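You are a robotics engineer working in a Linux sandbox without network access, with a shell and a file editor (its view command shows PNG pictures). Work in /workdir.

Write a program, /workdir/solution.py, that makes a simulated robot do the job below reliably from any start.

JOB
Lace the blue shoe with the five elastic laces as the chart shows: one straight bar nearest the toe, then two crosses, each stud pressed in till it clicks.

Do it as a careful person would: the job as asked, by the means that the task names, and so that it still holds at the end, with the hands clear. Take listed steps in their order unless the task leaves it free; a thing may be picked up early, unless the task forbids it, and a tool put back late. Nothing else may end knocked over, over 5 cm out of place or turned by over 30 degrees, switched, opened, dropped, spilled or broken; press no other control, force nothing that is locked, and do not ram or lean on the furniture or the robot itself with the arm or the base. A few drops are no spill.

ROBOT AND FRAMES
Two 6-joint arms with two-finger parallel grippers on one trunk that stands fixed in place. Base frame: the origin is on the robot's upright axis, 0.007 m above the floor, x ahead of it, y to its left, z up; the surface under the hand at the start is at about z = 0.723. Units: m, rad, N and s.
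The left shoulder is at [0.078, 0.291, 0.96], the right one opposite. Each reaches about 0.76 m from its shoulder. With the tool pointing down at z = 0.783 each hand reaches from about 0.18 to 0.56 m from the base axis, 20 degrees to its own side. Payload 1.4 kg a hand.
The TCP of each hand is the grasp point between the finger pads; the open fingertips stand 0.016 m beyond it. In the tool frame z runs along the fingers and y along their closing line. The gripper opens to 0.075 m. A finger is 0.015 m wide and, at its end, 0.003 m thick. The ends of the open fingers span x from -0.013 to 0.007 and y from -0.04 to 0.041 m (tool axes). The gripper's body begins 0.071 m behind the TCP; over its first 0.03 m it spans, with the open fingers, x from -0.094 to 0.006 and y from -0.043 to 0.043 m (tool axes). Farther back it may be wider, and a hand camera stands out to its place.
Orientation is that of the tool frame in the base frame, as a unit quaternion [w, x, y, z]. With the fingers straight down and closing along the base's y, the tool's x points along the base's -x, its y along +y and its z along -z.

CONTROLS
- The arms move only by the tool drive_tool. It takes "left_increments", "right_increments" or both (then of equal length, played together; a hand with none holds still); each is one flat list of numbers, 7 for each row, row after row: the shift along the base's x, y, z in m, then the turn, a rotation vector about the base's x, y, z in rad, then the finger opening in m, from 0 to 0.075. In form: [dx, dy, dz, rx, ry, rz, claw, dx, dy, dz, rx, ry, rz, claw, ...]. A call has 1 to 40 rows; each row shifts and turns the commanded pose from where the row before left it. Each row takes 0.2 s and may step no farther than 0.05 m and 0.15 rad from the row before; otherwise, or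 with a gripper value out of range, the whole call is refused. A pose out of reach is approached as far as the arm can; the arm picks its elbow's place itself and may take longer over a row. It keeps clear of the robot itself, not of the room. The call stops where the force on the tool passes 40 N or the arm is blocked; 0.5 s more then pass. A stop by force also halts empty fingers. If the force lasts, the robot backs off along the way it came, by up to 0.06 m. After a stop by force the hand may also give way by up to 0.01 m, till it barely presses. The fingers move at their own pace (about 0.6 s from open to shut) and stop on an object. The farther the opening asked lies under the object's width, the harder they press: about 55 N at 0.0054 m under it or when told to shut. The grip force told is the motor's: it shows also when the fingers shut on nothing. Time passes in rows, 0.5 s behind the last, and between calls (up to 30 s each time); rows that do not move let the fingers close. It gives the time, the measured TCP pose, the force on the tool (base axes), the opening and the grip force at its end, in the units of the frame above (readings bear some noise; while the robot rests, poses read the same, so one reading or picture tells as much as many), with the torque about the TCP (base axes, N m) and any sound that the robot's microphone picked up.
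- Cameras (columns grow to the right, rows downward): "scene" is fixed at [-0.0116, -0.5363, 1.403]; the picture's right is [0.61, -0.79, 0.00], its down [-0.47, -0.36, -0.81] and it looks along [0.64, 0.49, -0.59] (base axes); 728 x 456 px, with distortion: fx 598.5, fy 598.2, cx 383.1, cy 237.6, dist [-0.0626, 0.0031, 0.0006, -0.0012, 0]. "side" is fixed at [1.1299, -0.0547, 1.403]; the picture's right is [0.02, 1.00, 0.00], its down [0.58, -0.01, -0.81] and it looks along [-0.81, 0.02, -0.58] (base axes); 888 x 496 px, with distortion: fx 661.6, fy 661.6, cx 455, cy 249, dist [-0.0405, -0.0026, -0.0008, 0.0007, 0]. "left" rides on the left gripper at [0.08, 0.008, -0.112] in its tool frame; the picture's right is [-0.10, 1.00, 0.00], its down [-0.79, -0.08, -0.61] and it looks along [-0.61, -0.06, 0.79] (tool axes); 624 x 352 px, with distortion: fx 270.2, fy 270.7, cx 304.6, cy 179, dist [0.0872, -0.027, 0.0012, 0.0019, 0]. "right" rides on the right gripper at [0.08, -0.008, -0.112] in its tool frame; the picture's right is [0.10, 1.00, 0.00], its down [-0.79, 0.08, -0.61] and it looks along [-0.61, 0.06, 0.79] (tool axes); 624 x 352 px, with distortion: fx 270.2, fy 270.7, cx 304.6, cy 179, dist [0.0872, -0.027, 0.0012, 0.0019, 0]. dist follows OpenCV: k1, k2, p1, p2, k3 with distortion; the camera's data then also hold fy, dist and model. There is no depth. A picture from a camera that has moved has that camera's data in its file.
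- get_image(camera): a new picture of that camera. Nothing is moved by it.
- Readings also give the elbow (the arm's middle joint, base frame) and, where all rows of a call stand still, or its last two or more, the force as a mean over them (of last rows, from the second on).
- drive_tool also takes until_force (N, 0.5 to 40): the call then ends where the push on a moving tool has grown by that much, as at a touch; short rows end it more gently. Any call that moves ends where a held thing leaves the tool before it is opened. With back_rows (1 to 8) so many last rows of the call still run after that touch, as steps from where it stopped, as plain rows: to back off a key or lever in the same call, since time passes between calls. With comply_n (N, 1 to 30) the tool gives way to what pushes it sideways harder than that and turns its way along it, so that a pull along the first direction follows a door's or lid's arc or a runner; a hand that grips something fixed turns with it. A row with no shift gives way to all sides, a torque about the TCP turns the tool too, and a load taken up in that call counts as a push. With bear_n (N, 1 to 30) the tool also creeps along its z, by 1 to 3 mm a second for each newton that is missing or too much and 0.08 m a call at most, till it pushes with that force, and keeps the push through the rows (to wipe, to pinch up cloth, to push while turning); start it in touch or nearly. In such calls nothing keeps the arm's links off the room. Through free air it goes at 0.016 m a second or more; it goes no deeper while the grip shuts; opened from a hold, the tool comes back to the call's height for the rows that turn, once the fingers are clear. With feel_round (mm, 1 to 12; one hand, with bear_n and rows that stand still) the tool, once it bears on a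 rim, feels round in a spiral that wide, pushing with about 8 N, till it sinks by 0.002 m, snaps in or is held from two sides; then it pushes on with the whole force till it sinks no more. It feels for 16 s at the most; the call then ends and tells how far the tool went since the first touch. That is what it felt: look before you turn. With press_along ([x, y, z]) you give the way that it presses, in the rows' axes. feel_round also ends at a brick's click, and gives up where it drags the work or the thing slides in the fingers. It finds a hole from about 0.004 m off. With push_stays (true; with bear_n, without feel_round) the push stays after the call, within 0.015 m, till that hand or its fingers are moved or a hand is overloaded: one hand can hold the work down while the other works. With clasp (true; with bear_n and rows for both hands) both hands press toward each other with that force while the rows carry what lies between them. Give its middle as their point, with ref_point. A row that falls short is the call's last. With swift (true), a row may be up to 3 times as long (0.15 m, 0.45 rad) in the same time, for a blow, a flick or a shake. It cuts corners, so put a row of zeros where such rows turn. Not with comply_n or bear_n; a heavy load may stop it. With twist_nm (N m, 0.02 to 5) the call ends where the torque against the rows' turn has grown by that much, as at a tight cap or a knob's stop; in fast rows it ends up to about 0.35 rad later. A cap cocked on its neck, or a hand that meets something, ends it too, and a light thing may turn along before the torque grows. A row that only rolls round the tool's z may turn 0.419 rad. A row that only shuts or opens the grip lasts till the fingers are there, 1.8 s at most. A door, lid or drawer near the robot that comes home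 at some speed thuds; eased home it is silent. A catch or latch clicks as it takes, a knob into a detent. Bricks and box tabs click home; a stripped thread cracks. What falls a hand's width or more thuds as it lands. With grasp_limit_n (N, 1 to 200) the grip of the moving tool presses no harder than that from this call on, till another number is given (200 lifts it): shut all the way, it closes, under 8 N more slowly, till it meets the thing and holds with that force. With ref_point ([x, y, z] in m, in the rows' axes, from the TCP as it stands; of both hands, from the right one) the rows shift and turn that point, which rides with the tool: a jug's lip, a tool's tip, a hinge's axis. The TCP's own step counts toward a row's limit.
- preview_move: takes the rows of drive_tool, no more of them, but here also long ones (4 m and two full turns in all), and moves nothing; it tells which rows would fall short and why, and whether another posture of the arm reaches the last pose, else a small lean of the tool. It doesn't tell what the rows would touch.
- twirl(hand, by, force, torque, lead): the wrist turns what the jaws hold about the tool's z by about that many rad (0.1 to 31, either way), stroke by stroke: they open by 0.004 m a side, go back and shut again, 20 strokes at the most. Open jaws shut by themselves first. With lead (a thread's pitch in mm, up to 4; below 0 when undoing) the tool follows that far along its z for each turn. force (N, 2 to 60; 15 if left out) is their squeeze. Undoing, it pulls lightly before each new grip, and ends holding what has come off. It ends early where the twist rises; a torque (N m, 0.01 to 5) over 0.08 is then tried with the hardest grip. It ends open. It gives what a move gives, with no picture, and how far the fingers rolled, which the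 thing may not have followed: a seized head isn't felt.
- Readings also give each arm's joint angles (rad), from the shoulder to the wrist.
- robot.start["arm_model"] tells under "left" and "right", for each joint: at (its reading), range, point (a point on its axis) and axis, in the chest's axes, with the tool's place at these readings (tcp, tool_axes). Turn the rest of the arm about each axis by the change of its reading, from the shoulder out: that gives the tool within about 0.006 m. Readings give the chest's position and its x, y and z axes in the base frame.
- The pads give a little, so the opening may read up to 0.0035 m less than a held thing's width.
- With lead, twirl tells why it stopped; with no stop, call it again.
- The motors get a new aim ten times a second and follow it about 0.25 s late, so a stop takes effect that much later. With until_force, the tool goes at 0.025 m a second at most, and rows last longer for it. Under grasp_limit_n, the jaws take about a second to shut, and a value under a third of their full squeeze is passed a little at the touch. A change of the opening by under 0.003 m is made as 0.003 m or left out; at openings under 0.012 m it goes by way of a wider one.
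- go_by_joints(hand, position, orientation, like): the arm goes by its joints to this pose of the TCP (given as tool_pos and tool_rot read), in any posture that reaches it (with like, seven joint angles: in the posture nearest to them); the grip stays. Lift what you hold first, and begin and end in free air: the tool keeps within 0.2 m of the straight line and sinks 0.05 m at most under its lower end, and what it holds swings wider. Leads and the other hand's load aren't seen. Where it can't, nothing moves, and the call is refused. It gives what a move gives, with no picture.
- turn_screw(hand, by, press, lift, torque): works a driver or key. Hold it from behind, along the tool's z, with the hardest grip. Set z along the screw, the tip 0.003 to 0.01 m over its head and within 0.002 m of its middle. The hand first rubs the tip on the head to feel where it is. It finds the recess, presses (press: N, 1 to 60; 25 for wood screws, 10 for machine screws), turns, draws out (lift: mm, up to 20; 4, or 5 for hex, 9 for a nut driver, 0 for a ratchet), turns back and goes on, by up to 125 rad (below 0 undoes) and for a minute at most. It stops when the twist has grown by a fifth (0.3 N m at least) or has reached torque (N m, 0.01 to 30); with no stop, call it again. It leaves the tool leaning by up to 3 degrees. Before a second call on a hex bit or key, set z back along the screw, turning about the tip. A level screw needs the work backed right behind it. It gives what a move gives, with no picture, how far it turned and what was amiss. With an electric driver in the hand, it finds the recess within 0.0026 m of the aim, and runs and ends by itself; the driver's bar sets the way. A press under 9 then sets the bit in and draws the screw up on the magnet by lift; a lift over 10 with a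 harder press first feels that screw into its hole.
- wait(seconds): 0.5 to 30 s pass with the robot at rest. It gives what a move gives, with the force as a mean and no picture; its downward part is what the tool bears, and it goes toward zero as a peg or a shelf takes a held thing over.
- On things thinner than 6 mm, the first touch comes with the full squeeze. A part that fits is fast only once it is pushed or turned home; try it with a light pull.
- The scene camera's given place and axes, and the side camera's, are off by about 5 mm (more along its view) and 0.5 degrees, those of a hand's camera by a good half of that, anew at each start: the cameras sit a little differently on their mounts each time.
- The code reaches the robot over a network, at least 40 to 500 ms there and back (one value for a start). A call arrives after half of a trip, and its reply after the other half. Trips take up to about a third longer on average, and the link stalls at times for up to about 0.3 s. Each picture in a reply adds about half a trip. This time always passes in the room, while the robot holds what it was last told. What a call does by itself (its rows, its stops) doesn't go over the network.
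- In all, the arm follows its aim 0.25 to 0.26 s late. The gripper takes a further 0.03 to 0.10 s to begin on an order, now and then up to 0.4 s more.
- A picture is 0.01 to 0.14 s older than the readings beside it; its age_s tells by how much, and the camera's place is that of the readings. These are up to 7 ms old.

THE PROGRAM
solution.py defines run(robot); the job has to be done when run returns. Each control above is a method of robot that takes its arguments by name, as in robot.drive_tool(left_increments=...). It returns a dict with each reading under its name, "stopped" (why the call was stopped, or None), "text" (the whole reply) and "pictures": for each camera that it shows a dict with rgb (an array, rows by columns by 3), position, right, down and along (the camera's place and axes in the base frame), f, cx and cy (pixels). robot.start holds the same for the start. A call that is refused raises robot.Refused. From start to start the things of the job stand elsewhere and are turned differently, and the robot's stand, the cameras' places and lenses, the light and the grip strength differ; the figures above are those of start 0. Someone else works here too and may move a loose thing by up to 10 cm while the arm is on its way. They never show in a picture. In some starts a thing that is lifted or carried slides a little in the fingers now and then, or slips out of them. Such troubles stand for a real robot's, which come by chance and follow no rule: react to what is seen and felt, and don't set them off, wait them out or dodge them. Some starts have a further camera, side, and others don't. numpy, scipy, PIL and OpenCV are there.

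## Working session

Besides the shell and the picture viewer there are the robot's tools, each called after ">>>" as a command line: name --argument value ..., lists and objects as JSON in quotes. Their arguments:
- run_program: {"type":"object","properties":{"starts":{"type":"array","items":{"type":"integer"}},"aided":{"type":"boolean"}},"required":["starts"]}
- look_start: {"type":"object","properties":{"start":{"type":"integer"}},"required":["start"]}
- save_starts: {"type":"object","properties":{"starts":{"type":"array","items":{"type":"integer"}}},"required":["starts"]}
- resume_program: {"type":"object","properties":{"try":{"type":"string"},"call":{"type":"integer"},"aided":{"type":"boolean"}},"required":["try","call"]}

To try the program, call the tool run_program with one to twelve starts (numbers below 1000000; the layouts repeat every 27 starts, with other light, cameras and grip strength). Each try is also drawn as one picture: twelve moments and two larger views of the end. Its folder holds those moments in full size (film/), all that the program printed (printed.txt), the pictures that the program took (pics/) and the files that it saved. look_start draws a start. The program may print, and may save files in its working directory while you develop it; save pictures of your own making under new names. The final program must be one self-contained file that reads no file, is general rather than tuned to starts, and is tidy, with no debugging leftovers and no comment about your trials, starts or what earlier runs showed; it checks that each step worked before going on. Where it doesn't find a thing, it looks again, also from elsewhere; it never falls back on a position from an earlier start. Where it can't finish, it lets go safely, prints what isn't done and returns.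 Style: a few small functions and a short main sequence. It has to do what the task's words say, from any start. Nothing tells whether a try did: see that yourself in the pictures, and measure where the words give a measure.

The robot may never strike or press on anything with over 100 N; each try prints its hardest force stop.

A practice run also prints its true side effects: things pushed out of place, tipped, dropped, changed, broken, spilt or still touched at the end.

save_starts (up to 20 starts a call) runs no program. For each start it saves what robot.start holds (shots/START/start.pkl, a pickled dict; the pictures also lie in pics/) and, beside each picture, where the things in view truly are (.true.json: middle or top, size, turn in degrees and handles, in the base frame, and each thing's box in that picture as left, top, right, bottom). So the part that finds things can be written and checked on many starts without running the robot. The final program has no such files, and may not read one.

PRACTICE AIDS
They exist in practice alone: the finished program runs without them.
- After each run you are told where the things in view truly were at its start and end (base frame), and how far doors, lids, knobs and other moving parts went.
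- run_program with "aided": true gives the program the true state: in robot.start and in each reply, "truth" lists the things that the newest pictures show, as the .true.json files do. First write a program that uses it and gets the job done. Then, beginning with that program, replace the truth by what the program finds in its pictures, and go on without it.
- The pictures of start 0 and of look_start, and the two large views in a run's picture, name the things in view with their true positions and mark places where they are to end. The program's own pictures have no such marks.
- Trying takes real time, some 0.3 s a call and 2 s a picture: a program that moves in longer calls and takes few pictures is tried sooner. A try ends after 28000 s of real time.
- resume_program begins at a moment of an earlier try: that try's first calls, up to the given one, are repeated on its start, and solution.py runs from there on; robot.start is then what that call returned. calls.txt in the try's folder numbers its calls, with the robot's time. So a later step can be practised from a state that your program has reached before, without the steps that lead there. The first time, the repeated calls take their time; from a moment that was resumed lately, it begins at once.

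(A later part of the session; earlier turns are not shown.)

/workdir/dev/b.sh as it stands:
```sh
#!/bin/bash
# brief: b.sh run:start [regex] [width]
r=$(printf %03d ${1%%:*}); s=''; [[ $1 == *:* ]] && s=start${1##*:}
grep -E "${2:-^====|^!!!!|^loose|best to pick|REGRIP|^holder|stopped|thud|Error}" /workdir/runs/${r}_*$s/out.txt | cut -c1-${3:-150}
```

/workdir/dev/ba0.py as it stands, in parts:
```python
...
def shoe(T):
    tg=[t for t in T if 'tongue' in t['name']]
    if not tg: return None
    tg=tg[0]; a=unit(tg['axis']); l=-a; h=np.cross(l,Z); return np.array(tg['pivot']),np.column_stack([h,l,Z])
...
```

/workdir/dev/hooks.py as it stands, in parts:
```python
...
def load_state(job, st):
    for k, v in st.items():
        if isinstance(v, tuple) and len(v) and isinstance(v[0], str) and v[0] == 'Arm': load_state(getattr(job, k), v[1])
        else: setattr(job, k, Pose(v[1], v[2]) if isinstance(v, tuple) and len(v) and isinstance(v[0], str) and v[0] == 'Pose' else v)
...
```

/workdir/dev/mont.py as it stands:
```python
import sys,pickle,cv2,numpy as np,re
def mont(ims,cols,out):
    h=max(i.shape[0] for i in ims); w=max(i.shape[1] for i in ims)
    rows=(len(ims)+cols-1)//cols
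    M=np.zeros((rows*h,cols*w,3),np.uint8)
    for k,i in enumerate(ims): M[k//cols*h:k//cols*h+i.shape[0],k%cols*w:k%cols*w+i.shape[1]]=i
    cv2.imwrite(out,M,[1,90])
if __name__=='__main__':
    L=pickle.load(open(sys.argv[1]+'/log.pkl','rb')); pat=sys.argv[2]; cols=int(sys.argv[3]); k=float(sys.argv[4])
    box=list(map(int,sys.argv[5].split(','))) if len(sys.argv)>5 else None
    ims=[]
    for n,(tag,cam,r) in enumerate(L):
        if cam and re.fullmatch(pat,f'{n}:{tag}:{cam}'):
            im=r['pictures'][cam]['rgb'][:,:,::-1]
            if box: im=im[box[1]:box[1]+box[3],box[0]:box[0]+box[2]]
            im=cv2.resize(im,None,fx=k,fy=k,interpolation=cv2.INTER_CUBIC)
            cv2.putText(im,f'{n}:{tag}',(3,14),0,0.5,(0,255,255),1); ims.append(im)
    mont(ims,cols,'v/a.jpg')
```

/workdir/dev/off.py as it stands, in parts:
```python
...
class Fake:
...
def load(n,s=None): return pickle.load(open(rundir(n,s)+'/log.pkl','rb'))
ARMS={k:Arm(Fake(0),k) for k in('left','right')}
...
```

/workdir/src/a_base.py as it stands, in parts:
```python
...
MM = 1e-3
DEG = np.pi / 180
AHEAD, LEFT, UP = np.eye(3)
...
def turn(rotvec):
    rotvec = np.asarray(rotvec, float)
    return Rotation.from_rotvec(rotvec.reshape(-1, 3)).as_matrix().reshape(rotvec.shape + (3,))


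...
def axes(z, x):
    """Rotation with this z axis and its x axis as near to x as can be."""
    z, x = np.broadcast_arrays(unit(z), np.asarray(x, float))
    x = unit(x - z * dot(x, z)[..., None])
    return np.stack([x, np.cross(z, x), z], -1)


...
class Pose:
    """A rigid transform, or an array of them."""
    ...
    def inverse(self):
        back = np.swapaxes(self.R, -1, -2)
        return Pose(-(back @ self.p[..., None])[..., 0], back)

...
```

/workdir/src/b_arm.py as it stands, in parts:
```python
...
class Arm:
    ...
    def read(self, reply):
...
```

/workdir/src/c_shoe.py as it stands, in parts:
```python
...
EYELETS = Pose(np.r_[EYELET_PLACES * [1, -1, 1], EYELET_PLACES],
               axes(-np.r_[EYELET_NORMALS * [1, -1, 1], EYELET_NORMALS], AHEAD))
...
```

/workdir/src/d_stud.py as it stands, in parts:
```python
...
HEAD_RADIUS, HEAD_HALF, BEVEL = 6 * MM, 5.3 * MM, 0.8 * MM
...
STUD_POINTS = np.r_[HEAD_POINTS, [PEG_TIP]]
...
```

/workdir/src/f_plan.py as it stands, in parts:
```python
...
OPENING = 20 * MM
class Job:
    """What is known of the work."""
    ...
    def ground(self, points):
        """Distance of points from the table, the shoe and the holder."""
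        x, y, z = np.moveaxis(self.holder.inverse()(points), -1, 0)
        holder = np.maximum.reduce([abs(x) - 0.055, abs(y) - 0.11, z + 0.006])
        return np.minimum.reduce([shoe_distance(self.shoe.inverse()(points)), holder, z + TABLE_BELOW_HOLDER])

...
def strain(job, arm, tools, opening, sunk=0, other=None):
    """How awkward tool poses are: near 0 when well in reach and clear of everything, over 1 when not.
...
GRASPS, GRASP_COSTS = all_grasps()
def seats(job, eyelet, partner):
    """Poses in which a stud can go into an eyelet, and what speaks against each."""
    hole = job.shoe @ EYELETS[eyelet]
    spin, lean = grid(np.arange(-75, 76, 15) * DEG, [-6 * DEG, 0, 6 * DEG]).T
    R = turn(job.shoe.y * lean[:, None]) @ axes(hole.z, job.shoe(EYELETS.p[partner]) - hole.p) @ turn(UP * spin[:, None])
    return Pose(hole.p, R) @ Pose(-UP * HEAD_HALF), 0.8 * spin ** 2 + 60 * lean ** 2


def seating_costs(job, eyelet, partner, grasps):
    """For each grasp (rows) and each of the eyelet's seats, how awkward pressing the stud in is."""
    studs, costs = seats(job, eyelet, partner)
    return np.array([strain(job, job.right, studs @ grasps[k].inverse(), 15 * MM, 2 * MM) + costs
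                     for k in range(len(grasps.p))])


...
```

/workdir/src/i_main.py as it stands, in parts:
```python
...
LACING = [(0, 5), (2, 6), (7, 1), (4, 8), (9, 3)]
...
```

```bash
cd /workdir && cat >> dev/off.py <<'E'
def jobof(D,call,s):
    job=Job(Fake(s%27 if s>26 else s)); load_state(job,D['state'][call]); return job
def gname(g): 
    th=np.arctan2(-g.z[0],g.z[2]); R=turn(LEFT*th)@g.R; return 'phi %d th %d'%(round(np.arctan2(R[1,0],R[0,0])/DEG),round(th/DEG))
E
cat > /tmp/t2.py <<'E'
exec(open('/workdir/dev/off.py').read())
toe=[((-9,34,10),(-0.57,-0.49,-0.66),(0.42,-0.86,0.28)),((28,35.6,22.7),(-0.56,-0.6,-0.57),(0.26,-0.79,0.56)),((60,33,35),(-0.5,-0.65,-0.55),(0.1,-0.75,0.6))]
heel=[((-21,30,7.1),(0.9,0.44,0.05),(0.42,-0.89,0.2)),((17,32,18.5),(0.95,0.25,0.15),(0.2,-0.94,0.28)),((59.6,31,34.3),(0.97,-0.14,0.2),(-0.19,-0.95,0.25))]
for s in (2,3,6,7):
    D=load(28,s); job=jobof(D,min(D['state']),s); print('start',s,job.shoe.p,job.shoe.x)
    for n,(a,b) in enumerate(LACING):
        job.seated=[e for p in LACING[:n] for e in p]+[a]
        SC=seating_costs(job,b,a,GRASPS); studs,sc=seats(job,b,a); costs=SC.min(1)+GRASP_COSTS; out=[]
        for P in (heel,toe):
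            p,z,x=P[(n+1)//2]; m=np.array([1,1 if b>4 else -1,1]); st=job.shoe@Pose(np.array(p)*m*MM,axes(z*m,x*m))
            sunk = max(-job.ground(st(STUD_POINTS)).min(), -2 * MM); sn=strain(job, job.right, st @ GRASPS.inverse(), OPENING, sunk); k=(costs+sn).argmin(); j=SC[k].argmin()
            out.append('%-16s spin %3d lean %2d pick %.2f seat %.2f tot %.2f'%(gname(GRASPS[k]),j//3*15-75,j%3*6-6,sn[k],SC[k,j]-sc[j],(costs+sn)[k]))
        print('  ',b,' | '.join(out))
E
python /tmp/t2.py; python dev/show.py 28:1 254-318 zoom 5 v/a.jpg
```

```text
start 2 [ 0.43 -0.18  0.81] [ 0.97 -0.25  0.  ]
   5 phi -75 th 25    spin   0 lean  0 pick 0.61 seat 0.08 tot 1.02 | phi -90 th -40   spin -15 lean  0 pick 0.12 seat 0.15 tot 0.88
   6 phi -60 th 40    spin  60 lean  0 pick 1.85 seat 0.30 tot 3.60 | phi -60 th -50   spin -45 lean  0 pick 0.55 seat 0.98 tot 2.76
   1 phi 60 th 45     spin  30 lean  0 pick 1.44 seat 1.14 tot 3.45 | phi 135 th -25   spin  15 lean  0 pick 0.54 seat 0.15 tot 1.08
   8 phi -75 th 50    spin  75 lean -6 pick 0.77 seat 0.41 tot 3.95 | phi -60 th -50   spin -30 lean  0 pick 0.50 seat 0.42 tot 1.88
   3 phi 60 th 40     spin -30 lean  0 pick 0.29 seat 1.17 tot 2.24 | phi 135 th -20   spin  15 lean  0 pick 0.53 seat 0.05 tot 0.90
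start 3 [ 0.4  -0.37  0.81] [ 0.97 -0.23  0.  ]
   5 phi -75 th 40    spin -15 lean  0 pick 0.62 seat 0.15 tot 1.38 | phi -105 th -25  spin   0 lean  0 pick 0.08 seat 0.11 tot 0.52
   6 phi -60 th 40    spin  15 lean  0 pick 1.47 seat 0.20 tot 2.29 | phi -90 th -30   spin  15 lean  0 pick 0.27 seat 0.19 tot 0.91
   1 phi 75 th 55     spin  45 lean  0 pick 0.73 seat 1.20 tot 3.24 | phi 105 th -30   spin   0 lean  0 pick 1.41 seat 0.20 tot 2.01
   8 phi -60 th 40    spin -45 lean  0 pick 0.44 seat 1.21 tot 2.71 | phi -90 th -35   spin  15 lean  0 pick 0.12 seat 0.16 tot 0.81
   3 phi 60 th 40     spin  45 lean  0 pick 0.42 seat 1.40 tot 2.88 | phi 120 th -40   spin   0 lean  0 pick 0.73 seat 0.18 tot 1.47
start 6 [ 0.51 -0.32  0.82] [1.   0.06 0.  ]
   5 phi -75 th 25    spin -15 lean  0 pick 0.60 seat 0.09 tot 1.08 | phi -90 th -40   spin   0 lean  0 pick 0.07 seat 0.16 tot 0.79
   6 phi -60 th 40    spin -15 lean  0 pick 1.40 seat 0.79 tot 2.81 | phi -90 th -45   spin   0 lean  6 pick 0.05 seat 1.32 tot 2.69
   1 phi 60 th 40     spin  45 lean  0 pick 1.41 seat 1.44 tot 3.90 | phi 90 th -50    spin  75 lean  0 pick 1.69 seat 1.00 tot 4.80
   8 phi -45 th 35    spin -30 lean  0 pick 1.21 seat 1.44 tot 3.35 | phi -75 th -50   spin -45 lean  0 pick 0.04 seat 0.44 tot 1.71
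   3 phi 60 th 35     spin  60 lean  6 pick 1.12 seat 2.73 tot 5.86 | phi 75 th -65    spin  45 lean  0 pick 2.68 seat 0.89 tot 5.04
start 7 [ 0.4  -0.43  0.82] [ 0.98 -0.21  0.  ]
   5 phi -75 th 30    spin   0 lean  0 pick 0.69 seat 0.08 tot 1.17 | phi -105 th -30  spin   0 lean  0 pick 0.04 seat 0.13 tot 0.58
   6 phi -60 th 40    spin  15 lean  0 pick 1.45 seat 0.29 tot 2.36 | phi -105 th -35  spin   0 lean  0 pick 0.07 seat 0.32 tot 0.87
   1 phi 60 th 40     spin  30 lean  0 pick 1.43 seat 1.25 tot 3.46 | phi 90 th -40    spin -15 lean  6 pick 2.15 seat 0.20 tot 3.62
   8 phi -60 th 40    spin -30 lean  0 pick 0.22 seat 0.97 tot 1.97 | phi -105 th -35  spin  15 lean  0 pick 0.15 seat 0.09 tot 0.77
   3 phi 60 th 35     spin  60 lean  6 pick 1.37 seat 2.41 tot 5.78 | phi 75 th -45    spin -30 lean  0 pick 2.32 seat 0.63 tot 3.82
19
```

View /workdir/v/a.jpg

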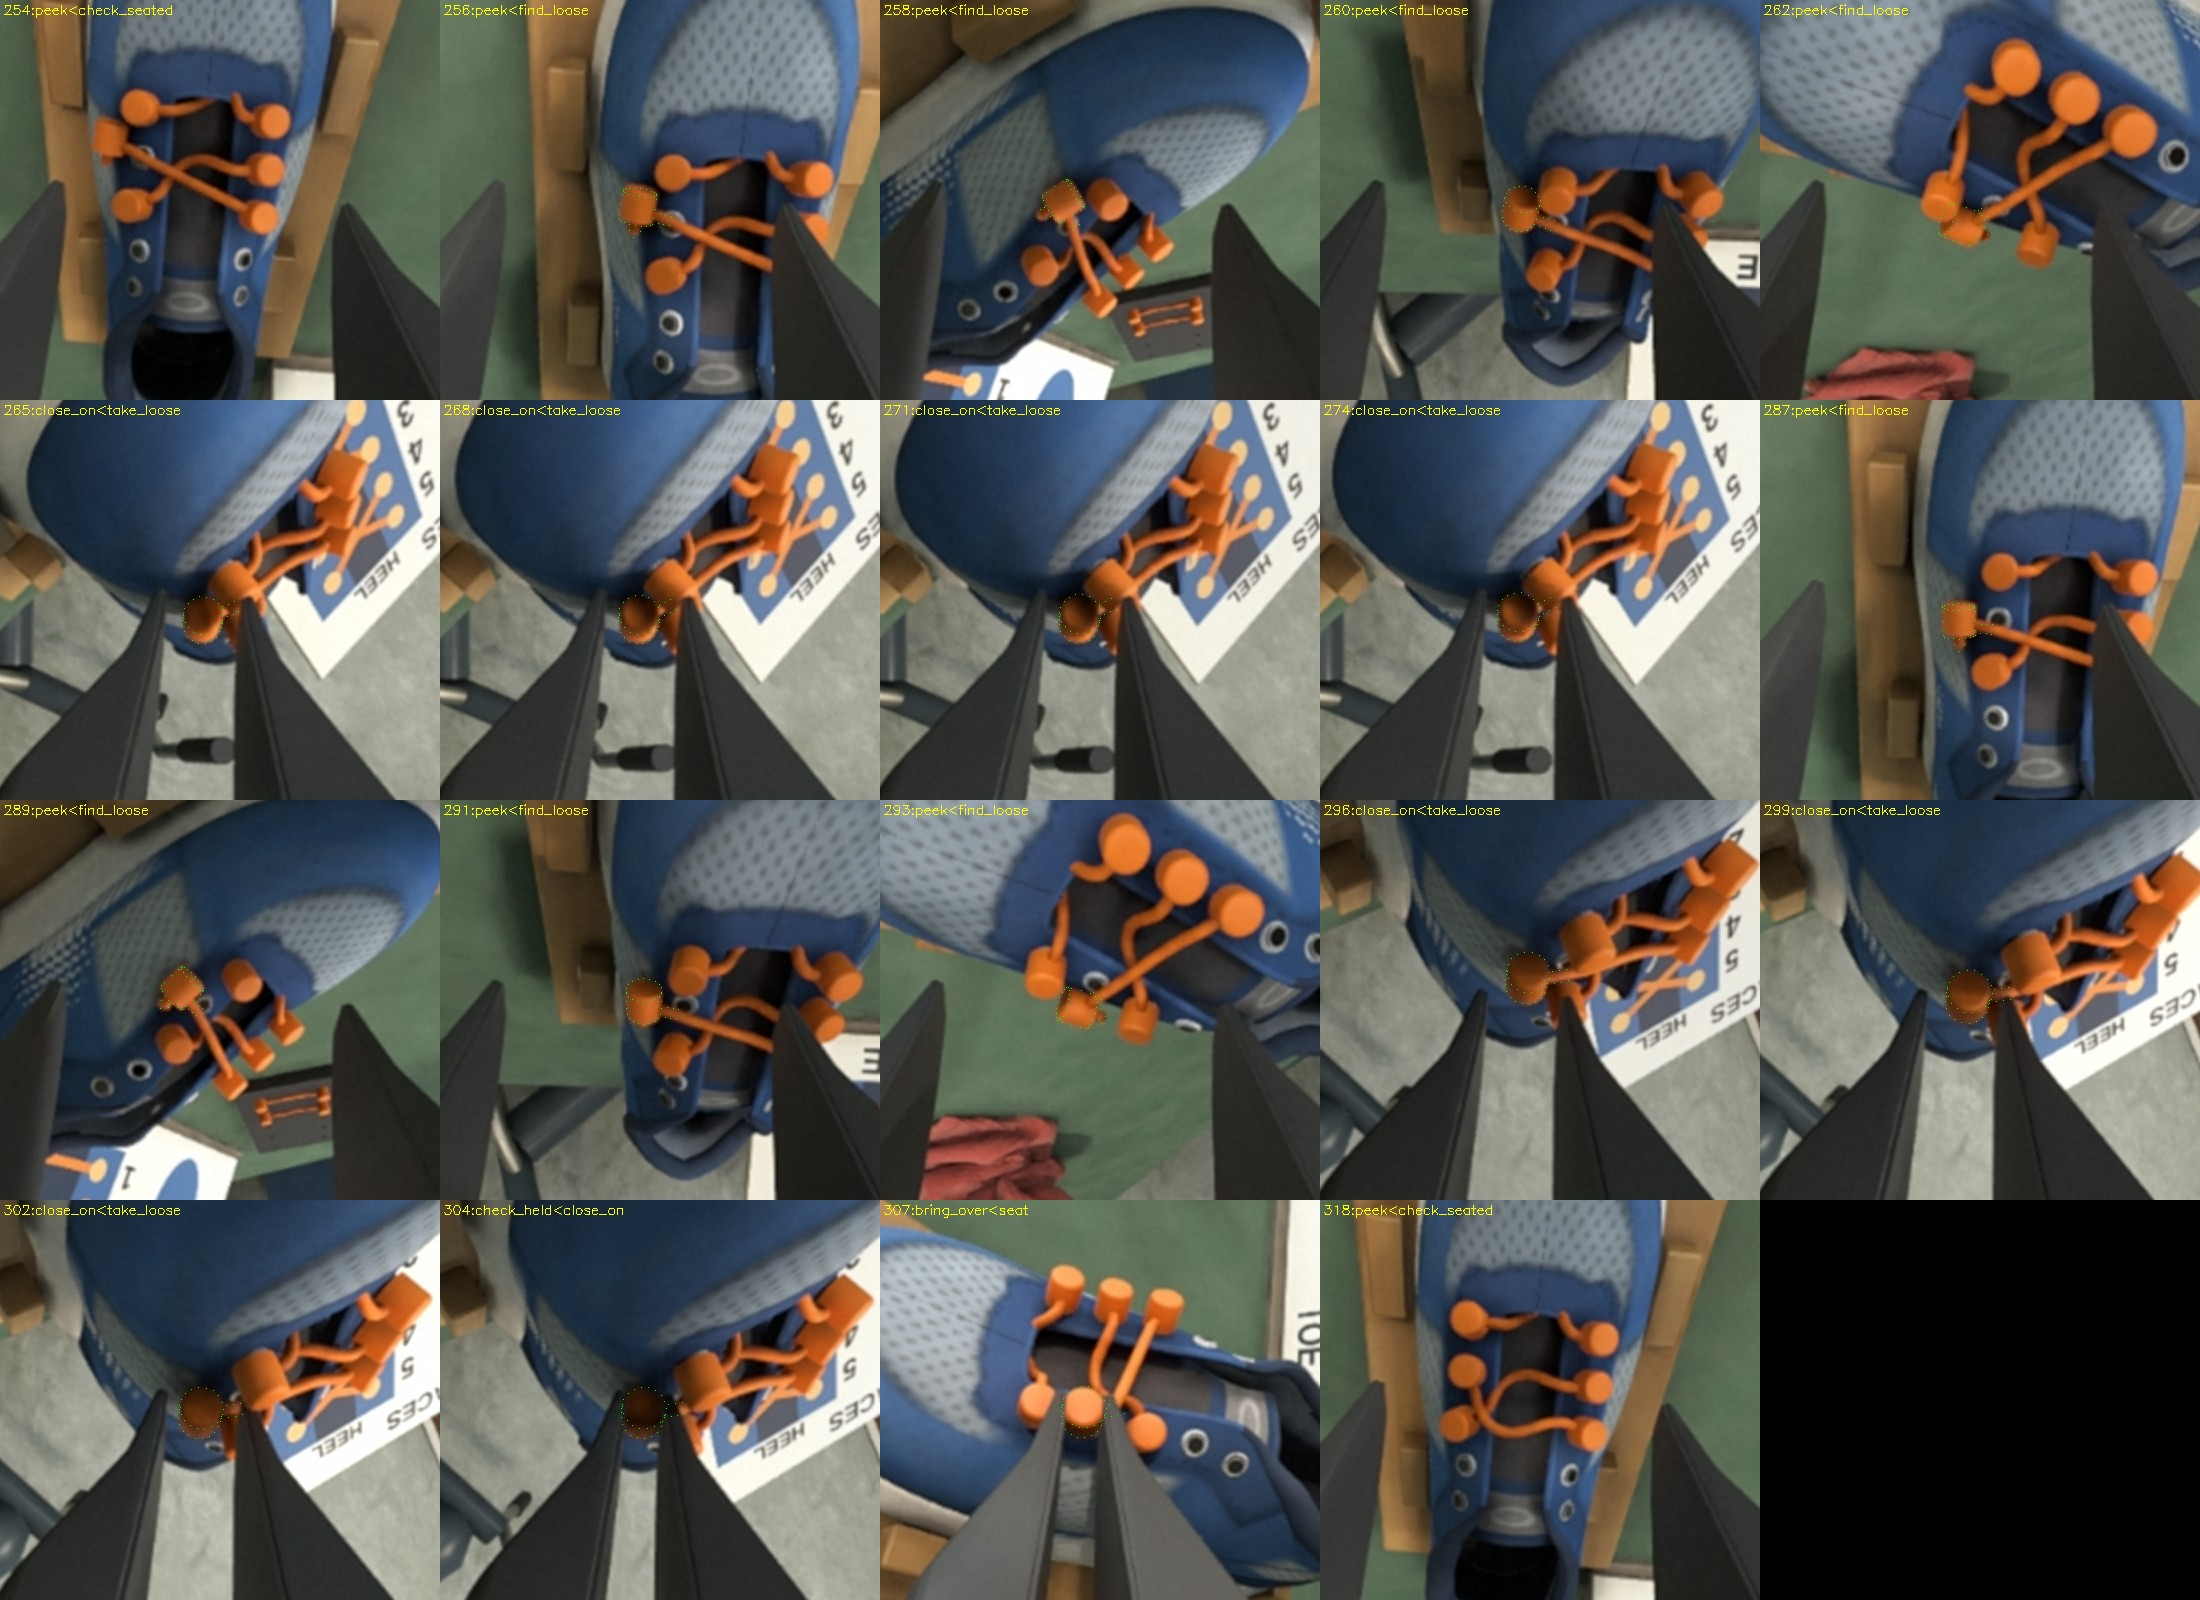

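```bash
cd /workdir && dev/b.sh 28:2 "^filled" | head -3; awk '/STATE 127/,/STATE 154/' runs/028_start3/out.txt | grep -vE "best (for|to look)" | cut -c1-130 | head -34 | tail -28; echo; awk '/STATE 43/,/REGRIP/' runs/028_start7/out.txt | grep -E "^====|^grasp|^held|ERR|TRUE|refind|best at" | cut -c1-130
```

```text
filled [0.55 0.   0.   0.   0.   0.   0.   0.   0.   0.  ]
filled [0.15 0.   0.   0.   0.   1.   0.   0.   0.   0.  ]
  [131] l t=337.0 lag [ -6  70 -52  26  -4  12] F [1.9, -0.7, 2.7] w 0.02 0.0  
  [132] l t=339.5 lag [ -20   80 -107   68  -35  -15] F [-11.0, 7.3, 2.5] w 0.02 0.2  
settle [ 2.41 -0.6  -7.43] [  9.76 -42.29  78.11 -46.33  14.83  -0.83]
  [133] l t=341.4 lag [-21  76 -98  66 -38 -14] F [-10.9, 8.0, 1.8] w 0.02 0.0  
settle [ 1.37 -1.15 -6.28] [  8.98 -36.13  66.85 -43.3   13.1   -0.9 ]
refind [2.5  0.25 0.01] 0.834
  [135] l t=343.9 lag [ -18   80 -110   64  -30  -12] F [-8.2, 6.5, 1.5] w 0.02 0.1  
settle [ 4.61  0.42 -5.92] [  5.51 -38.74  77.23 -41.32   2.66  -3.27]
  [136] l t=345.8 lag [ -19   81 -107   65  -30   16] F [-10.5, 9.4, 3.0] w 0.02 0.0  
settle [ 3.07 -0.28 -6.02] [  5.52 -38.3   73.45 -42.15   1.53  -3.58]
refind [-0.25 -0.25 -0.02] 0.726
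  [138] l t=348.0 lag [ -19   79 -107   65  -31   16] F [-11.4, 6.9, 3.1] w 0.02 0.0  
settle [ 4.   -0.07 -5.36] [  5.46 -35.86  72.28 -41.35   2.28  -1.97]
  [139] l t=350.0 lag [ -19   80 -109   66  -32   16] F [-9.2, 7.0, 3.5] w 0.02 0.1  
settle [ 4.06 -0.03 -5.43] [  5.45 -36.39  73.38 -41.98   2.23  -1.91]
refind [0. 0. 0.] 0.724
  [141] l t=352.2 lag [ -19   81 -109   66  -31   14] F [-6.6, 3.6, 1.5] w 0.02 0.0  
settle [ 3.9  -0.1  -5.53] [  5.07 -36.97  73.8  -42.06   1.23   1.1 ]
  [142] l t=354.1 lag [ -19   80 -109   66  -32  -17] F [-6.8, 5.5, 2.0] w 0.02 0.2  
settle [ 4.05 -0.33 -5.41] [  5.33 -36.35  73.27 -42.09   1.25   2.49]
refind [0. 0. 0.] 0.759
  [144] l t=355.6 lag [ -19   80 -109   66  -32  -15] F [-8.2, 4.7, 1.7] w 0.0 42.7  
!!!! TROUBLE the left hand holds no stud check_held<close_on<take_from_holder<advance<lace
  [146] l t=358.8 lag [ -20   82 -109   66  -33  -17] F [-0.8, -0.5, 0.0] w 0.015 0.1  
  [148] l t=362.4 lag [ 10 -43  20 -16  16  11] F [9.0, -7.1, -3.1] w 0.015 0.0  
  [149] l t=367.8 lag [ -9 -20  17  20 -14 -11] F [5.0, -2.0, 1.6] w 0.015 0.1  
  [151] r t=369.9 lag [  8 -21  15 -13  -6  10] F [5.3, -0.2, 2.4] w 0.075 0.2  
  [153] r t=373.5 lag [ -2 -23 -24  19  -1  -3] F [-0.7, -0.3, -3.6] w 0.075 0.0  

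==== STATE 43 seated []
   best at the holder 0.954
grasp [ 0.43  0.   15.19] [0.57 0.   0.82] [-0.82  0.    0.57]
==== STATE 60 seated []
   best at the holder 0.936
grasp [ 0.43  0.   15.19] [0.57 0.   0.82] [-0.82  0.    0.57]
refind [-0.25  0.25  0.03] 0.843
refind [-0.5  0.  -0. ] 0.856
held [-0.35  0.   15.21] [0.57 0.   0.82] 0.311 moved -0.6
   ERR true-believed [-2.15  1.66 -1.28] tilt 0 vs 0
==== STATE 75 seated []
held [-5.44  0.   12.03] [0.57 0.   0.82] 0.493 moved -6.0
   ERR true-believed [4.75 2.23 2.44] tilt 6 vs 7
   TRUE [0.451, 0.216, 0.964] yaw -180.0 tilt 6
   TRUE [0.452, 0.203, 0.912] yaw -6.0 tilt 95
grasp [ 0.46  0.   12.96] [0.17 0.   0.98] [-0.95  0.26  0.17]
refind [1.75 0.75 0.07] 0.66
refind [-0.25 -0.25 -0.01] 0.473
refind [0.5  0.5  0.04] 0.524
refind [-0.25 -0.5  -0.05] 0.584
held [ 1.97 -0.   13.12] [ 0.17 -0.    0.99] 0.348 moved 0.0
   ERR true-believed [ 1.9   6.94 -4.23] tilt 96 vs 89
==== STATE 98 seated []
   best at the eyelet 0.107
held [ 1.97 -0.   13.12] [ 0.17 -0.    0.99] 0.433 moved 0.0
   ERR true-believed [ 0.55 -1.59  0.71] tilt 30 vs 26
   best at the eyelet 0.107
   TRUE [0.403, -0.46, 0.835] yaw -19.0 tilt 51
   best at the eyelet 0.107
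held [ 2.14 -0.   13.23] [ 0.17 -0.    0.99] 0.354 moved 0.2
   ERR true-believed [ 0.03 -1.5   0.08] tilt 31 vs 27
   best at the eyelet 0.1
   TRUE [0.4, -0.46, 0.835] yaw -20.0 tilt 51
```

```bash
cd /workdir && awk '/STATE 98/,/REGRIP/' runs/028_start7/out.txt | grep -vE "best (for|to look)" | cut -c1-130 | head -30; grep -B1 -A4 "snap" runs/028_start7/out.txt | grep -E "snap|TRUE" | cut -c1-120;  cat > /tmp/t3.py <<'E'
exec(open('/workdir/dev/off.py').read())
D=load(28,3)
for m in D['mov']:
    if 130<=m['call']<=136: print(m['call'],m['q'],m['command'])
for s in (1,2,3,5,6,7):
    D=load(28,s); M=[m for m in D['mov'] if m['command'][2]<0.8]
    print(s,sorted({(round(float(m['command'][2]),2),int((m['command'][2]-m['q'][2])*1e3)) for m in M})[::3])
D=load(28,7); job=jobof(D,98,7); print((job.shoe@EYELETS[0]@Pose(-UP*(HEAD_HALF-3*MM))).p*1e3, (job.shoe@EYELETS[0]).z)
E
python /tmp/t3.py; python dev/show.py 28:7 'bring_over' crop 5 v/a.jpg
```

```text
==== STATE 98 seated []
   best at the eyelet 0.107
  [99] r t=259.5 lag [-11  20 -28  21  13 -15] F [-4.7, 4.5, -2.8] w 0.01 51.5  
  [100] r t=262.2 lag [-11  17  16 -19 -23 -15] F [0.6, 1.0, 3.0] w 0.01 50.7  
  [101] r t=266.1 lag [-10  18   9 -12 -20 -13] F [1.5, 0.6, 2.5] w 0.01 51.4  
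held [ 1.97 -0.   13.12] [ 0.17 -0.    0.99] 0.433 moved 0.0
   ERR true-believed [ 0.55 -1.59  0.71] tilt 30 vs 26
eyelets [1, 2, 3, 4] [ 0.2  -0.15  1.36]
   best at the eyelet 0.107
  [103] r t=268.1 lag [  9  18 -20 -11 -19   8] F [-4.9, 2.1, 1.1] w 0.01 51.0  
settle [-0.23 -0.92  0.69] [ 0.85  2.38 -1.06 -5.05 -1.18  3.22]
  [104] r t=269.7 lag [ 11  20  14 -20  21   8] F [-0.8, -0.9, 3.5] w 0.01 50.8  
  [105] r t=272.8 lag [ 30  88  48  18 -25  -3] F [-9.9, -1.1, 21.8] w 0.01 50.9  
pressed [ 2.01 -0.56  5.92]
  [106] r t=275.9 lag [ 38 110  58  23 -35  -3] F [-11.1, -0.1, 26.2] w 0.01 50.7  
pressed [ 2.32 -3.11  8.59]
  [107] r t=278.9 lag [ 33  98  61  11 -54  26] F [-10.1, -2.0, 25.1] w 0.01 51.1  
pressed [ 1.69 -3.34  9.26]
  [108] r t=282.0 lag [ 43 100  47  34 -70 -19] F [-11.5, -1.3, 23.6] w 0.01 51.0  
pressed [ 3.86 -1.99  8.22]
  [109] r t=285.3 lag [ 11 105  36  38 -49  17] F [-10.4, 3.2, 23.5] w 0.01 50.7  
pressed [-0.3  -3.6   7.74]
  [110] r t=288.6 lag [ 68  88  39  21 -69 -20] F [-12.9, -4.9, 19.4] w 0.01 51.2  
pressed [4.47 1.98 4.1 ]
  [111] r t=290.3 lag [ 8 -3  2 -8  6 10] F [-0.2, -0.5, 2.1] w 0.01 50.7  
   TRUE [0.403, -0.46, 0.835] yaw -19.0 tilt 51
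  [112] r t=292.3 lag [-11 -24 -15  14 -26 -12] F [0.6, 1.5, -3.5] w 0.01 50.5  
   best at the eyelet 0.107
  [113] r t=295.4 lag [ 12 -30  20 -21  21  15] F [4.4, -3.8, -0.6] w 0.01 51.0  
held [ 2.14 -0.   13.23] [ 0.17 -0.    0.99] 0.354 moved 0.2
  [180] r t=449.5 lag [ 41  98  66  -2 -31  28] F [-10.4, -0.6, 26.0] w 0.01 51.1  ['heard: snap']
   TRUE [0.4, -0.458, 0.835] yaw -10.0 tilt 26
  [213] r t=522.6 lag [-13  78  47 218 -23  -2] F [-5.5, 3.9, 19.4] w 0.01 51.1  ['heard: snap']
   TRUE [0.411, -0.416, 0.834] yaw 168.0 tilt 26
  [261] r t=630.5 lag [ 59 103  53   5 -74  -9] F [-12.5, -6.9, 22.4] w 0.01 51.1  ['heard: snap']
   TRUE [0.433, -0.465, 0.851] yaw 14.0 tilt 32
  [294] r t=706.0 lag [ -21   93   -2 -398  -84   -3] F [-13.1, 6.8, 22.2] w 0.01 51.5  ['heard: snap']
   TRUE [0.427, -0.419, 0.842] yaw -164.0 tilt 33
  [355] r t=833.0 lag [ -36   99   30 -158   47    0] F [-8.4, 9.8, 22.6] w 0.01 50.7  ['heard: snap']
   TRUE [0.442, -0.422, 0.85] yaw 143.0 tilt 36
  [422] r t=975.2 lag [  38   93   22 -319  124    8] F [-12.3, -1.1, 21.6] w 0.01 51.5  ['heard: snap']
   TRUE [0.421, -0.46, 0.842] yaw -82.0 tilt 32
130 [ 0.16 -0.16  2.13  0.71  1.57 -0.01] [ 0.17 -0.18  2.14  0.7   1.57  0.  ]
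131 [0.68 1.04 1.16 0.21 1.89 0.38] [0.68 1.11 1.11 0.23 1.88 0.39]
132 [0.67 1.12 1.09 0.2  1.87 0.37] [0.65 1.2  0.98 0.27 1.84 0.36]
133 [0.67 1.13 1.08 0.21 1.87 0.37] [0.65 1.2  0.98 0.27 1.84 0.36]
135 [0.66 1.16 1.05 0.21 1.86 0.36] [0.64 1.24 0.94 0.27 1.83 0.35]
136 [0.66 1.16 1.04 0.21 1.86 0.36] [0.64 1.24 0.94 0.27 1.83 0.38]
1 [(0.59, -268), (0.65, -37)]
2 [(0.79, -14)]
3 [(0.75, -22), (0.79, -17)]
5 [(0.78, -29), (0.8, -12)]
6 [(0.52, -14), (0.55, 16), (0.58, 5), (0.62, 75), (0.63, -29), (0.71, -17), (0.78, 75)]
7 [(0.66, -3), (0.77, -24), (0.79, -31), (0.79, -10)]
[ 401.92 -458.06  834.26] [ 0.45  0.03 -0.89]
10
```

View /workdir/v/a.jpg

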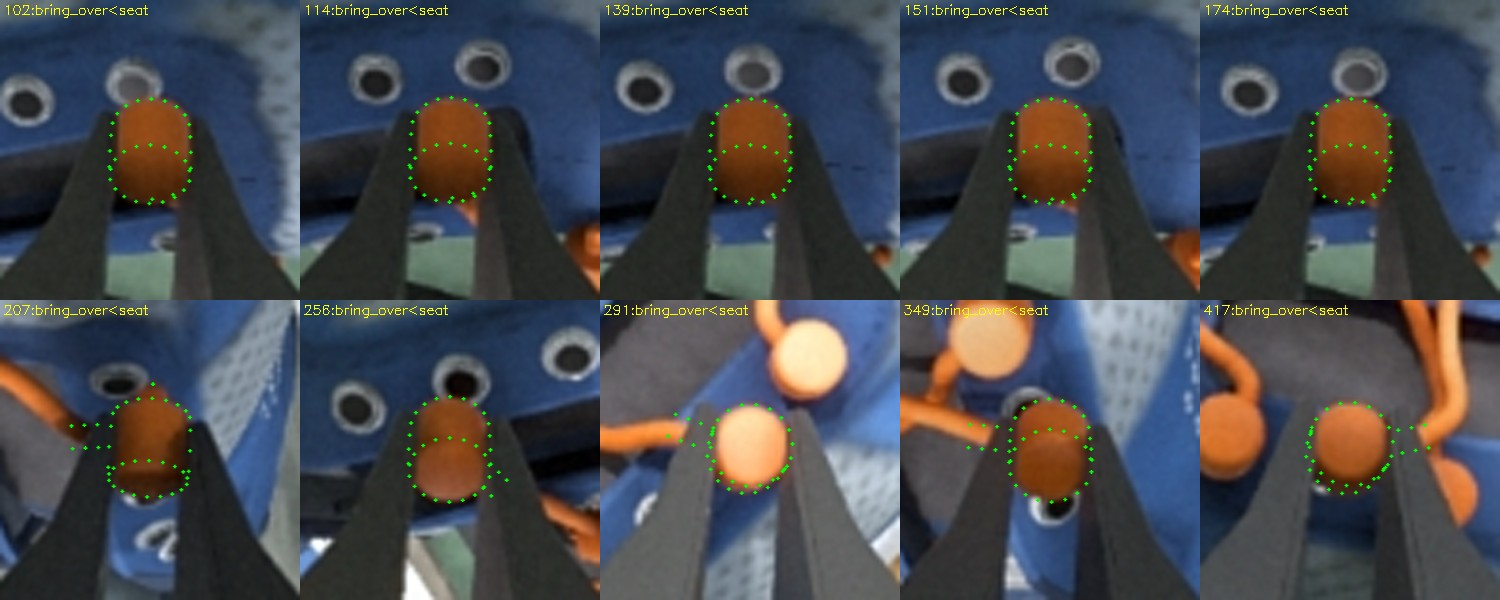

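```bash
cd /workdir && grep -E "^  \[(5[0-9]|6[0-9]|7[0-9]|12[0-9]|13[01])\] l" runs/028_start3/out.txt | cut -c1-330; grep -h "ANCHOR" runs/028*/out.txt | cut -c1-200 | sort | uniq -c; grep -ho "joints allow.\{0,80\}" runs/0*/out.txt runs/0*/printed.txt | sort | uniq -c | head -3;  grep -h "joints allow" runs/0*/out.txt runs/0*/printed.txt | head -2 | cut -c1-400; cat > /tmp/t4.py <<'E'
exec(open('/workdir/dev/off.py').read())
for s in (1,2,3,5,6,7):
    D=load(28,s)
    print(s,[(m['call'],((m['command']-m['q'])*1e3).round().astype(int).tolist()[1:4]) for m in D['mov'] if m['side']=='left' and (abs(m['command']-m['q'])>[0.03,0.06,0.045,0.04,0.05,0.04]).any()][:8])
E
python /tmp/t4.py
```

```text
  [50] l t=152.3 lag [-10  35 -32 -12 -11  -9] F [-11.3, 5.6, 2.2] w 0.02 0.1  
  [51] l t=154.1 lag [ -9  31 -23  18  22  18] F [-12.1, 6.8, 1.3] w 0.02 0.0  
  [53] l t=155.5 lag [ -9  29 -18  12  20  16] F [-12.4, 7.8, 2.2] w 0.01 56.1  
  [55] l t=158.2 lag [ -8 -40 -25  27  17  10] F [1.5, -0.7, -3.7] w 0.01 56.4  
  [56] l t=161.1 lag [ -9 -42 -25  21  17  10] F [0.7, -0.6, -4.0] w 0.01 55.3  
  [57] l t=164.1 lag [  9 -40  14 -14  17  12] F [9.7, -5.9, -0.1] w 0.01 55.6  
  [58] l t=173.4 lag [-11 -23   7  18 -23 -16] F [8.1, -0.8, 2.8] w 0.01 55.8  
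  [75] l t=200.0 lag [-11 -23   7  17 -23 -11] F [6.8, -0.2, 0.8] w 0.03 0.0  
  [77] l t=205.8 lag [ -1  29   4 -27   4  11] F [5.5, 1.2, 2.4] w 0.03 0.0  
  [128] l t=329.7 lag [  -3   93 -127   79  -26  -17] F [-10.5, 8.0, 0.9] w 0.03 0.0  
  [131] l t=337.0 lag [ -6  70 -52  26  -4  12] F [1.9, -0.7, 2.7] w 0.02 0.0  
      2 ANCHOR REFUSED it found no way there; nothing moved
      1 joints allow a turn about the tool's z of: [0.698, -3.316]"] [  333.95   440.92  1356.34  12
      1 joints allow a turn about the tool's z of: [0.873, -3.316]"] [  334.4    444.57  1280.61  13
      1 joints allow a turn about the tool's z of: [0.873, -3.316]"] [  335.03   442.7   1355.82  12
raw [0, 0, 0, 0, 0, 0, 0] ["left joints allow a turn about the tool's z of: [0.698, -3.316]"] [  333.95   440.92  1356.34  1249.1   1210.25 -1183.73]
raw [0, 0, 0, 0, 0, 0, 0.03] ["left hand out of reach, approached as far as the arm can: row 1 (row 1: the arm can't take that pose from this posture; short by 0.0 m and 0.052 rad)", "left joints allow a turn about the tool's z of: [0.873, -3.316]"] [  335.28   442.42  1356.3   1249.4   1210.08 -1181.66]
1 []
2 []
3 [(128, [93, -127, 79]), (131, [70, -52, 26]), (132, [80, -107, 68]), (133, [76, -98, 66]), (135, [80, -110, 64]), (136, [81, -107, 65]), (138, [79, -107, 65]), (139, [80, -109, 66])]
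5 [(244, [7, 12, -45]), (248, [-62, 57, -51]), (251, [-62, 57, -51])]
6 []
7 []
```

```bash
cd /workdir && grep -B3 -A2 "ANCHOR" runs/028*/out.txt | cut -c1-260; cat > /tmp/t4.py <<'E'
exec(open('/workdir/dev/off.py').read())
D=load(28,3)
for m in D['mov']:
    if m['call'] in (58,75,77): print(m['call'],m['q'].round(3).tolist(),m['command'].round(3).tolist())
print(ARMS['left'].low,ARMS['left'].high)
E
python /tmp/t4.py; grep -h "^raw" -A1 runs/0*/out.txt | cut -c1-250 | head -20
```

```text
runs/028_start3/out.txt-held [ 1.25  0.   11.61] [0.09 0.   1.  ] 0.241 moved -0.2
runs/028_start3/out.txt-   ERR true-believed [-3.98 -1.29  2.18] tilt 96 vs 90
runs/028_start3/out.txt-  [75] l t=200.0 lag [-11 -23   7  17 -23 -11] F [6.8, -0.2, 0.8] w 0.03 0.0  
runs/028_start3/out.txt:ANCHOR REFUSED it found no way there; nothing moved
runs/028_start3/out.txt-   best for the left hand to get there 0.029
runs/028_start3/out.txt-  [77] l t=205.8 lag [ -1  29   4 -27   4  11] F [5.5, 1.2, 2.4] w 0.03 0.0  
--
runs/028_start3/out.txt-held [ 2.62  0.   16.64] [-0. -0.  1.] 0.293 moved 0.8
runs/028_start3/out.txt-   ERR true-believed [-2.12  2.97  4.01] tilt 87 vs 87
runs/028_start3/out.txt-  [351] l t=818.6 lag [-13 -26  24  12 -20 -22] F [-0.7, -0.3, -0.1] w 0.03 0.1  
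runs/028_start3/out.txt:ANCHOR REFUSED it found no way there; nothing moved
runs/028_start3/out.txt-   best for the left hand to get there 0.019
runs/028_start3/out.txt-  [353] l t=824.1 lag [  9  24 -23  20  27  35] F [5.3, -1.4, 1.2] w 0.03 0.1  
58 [0.025, 0.382, 1.431, 1.242, 0.927, -1.528] [0.013, 0.359, 1.438, 1.26, 0.903, -1.543]
75 [0.024, 0.382, 1.431, 1.243, 0.927, -1.533] [0.013, 0.359, 1.438, 1.26, 0.903, -1.543]
77 [0.137, -0.17, 2.114, 0.76, 1.55, 0.011] [0.136, -0.141, 2.118, 0.733, 1.554, 0.022]
[-2.58 -1.54  0.03 -1.54  0.03 -2.06] [3.02 2.06 3.05 1.54 3.11 2.06]
raw [0, 0, 0, 0, 0, 0, 0] ["left joints allow a turn about the tool's z of: [0.698, -3.316]"] [  333.95   440.92  1356.34  1249.1   1210.25 -1183.73]
raw [0, 0, 0, 0, 0, 0, 0.03] ["left hand out of reach, approached as far as the arm can: row 1 (row 1: the arm can't take that pose from this posture; short by 0.0 m and 0.052 rad)", "left joints allow a turn about the tool's z of: [0.873, -3.316]"] 
raw [0, 0, 0, 0, 0, 0, 0.03] ["left joints allow a turn about the tool's z of: [0.873, -3.316]"] [  335.28   442.42  1356.3   1249.4   1210.08 -1181.66]
  [8] l t=163.2 lag [-16 -49  63 -53 -26 -34] F [-5.6, 0.0, -4.6] w 0.0 44.6  
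--
raw [0, 0, 0, 0, 0, 0, 0.03] ["left hand out of reach, approached as far as the arm can: row 1 (row 1: the arm can't take that pose from this posture; short by 0.0 m and 0.052 rad)", "left joints allow a turn about the tool's z of: [0.873, -3.316]"] 
raw [0, 0, -0.0002, 0, 0, 0, 0.03] ["left joints allow a turn about the tool's z of: [0.873, -3.316]"] [  334.4    444.57  1280.61  1304.51  1210.08 -1181.75]
  [3] l t=162.0 lag [-16 -54  90 -60 -27 -37] F [0.2, -1.2, 1.5] w 0.03 0.0  
```

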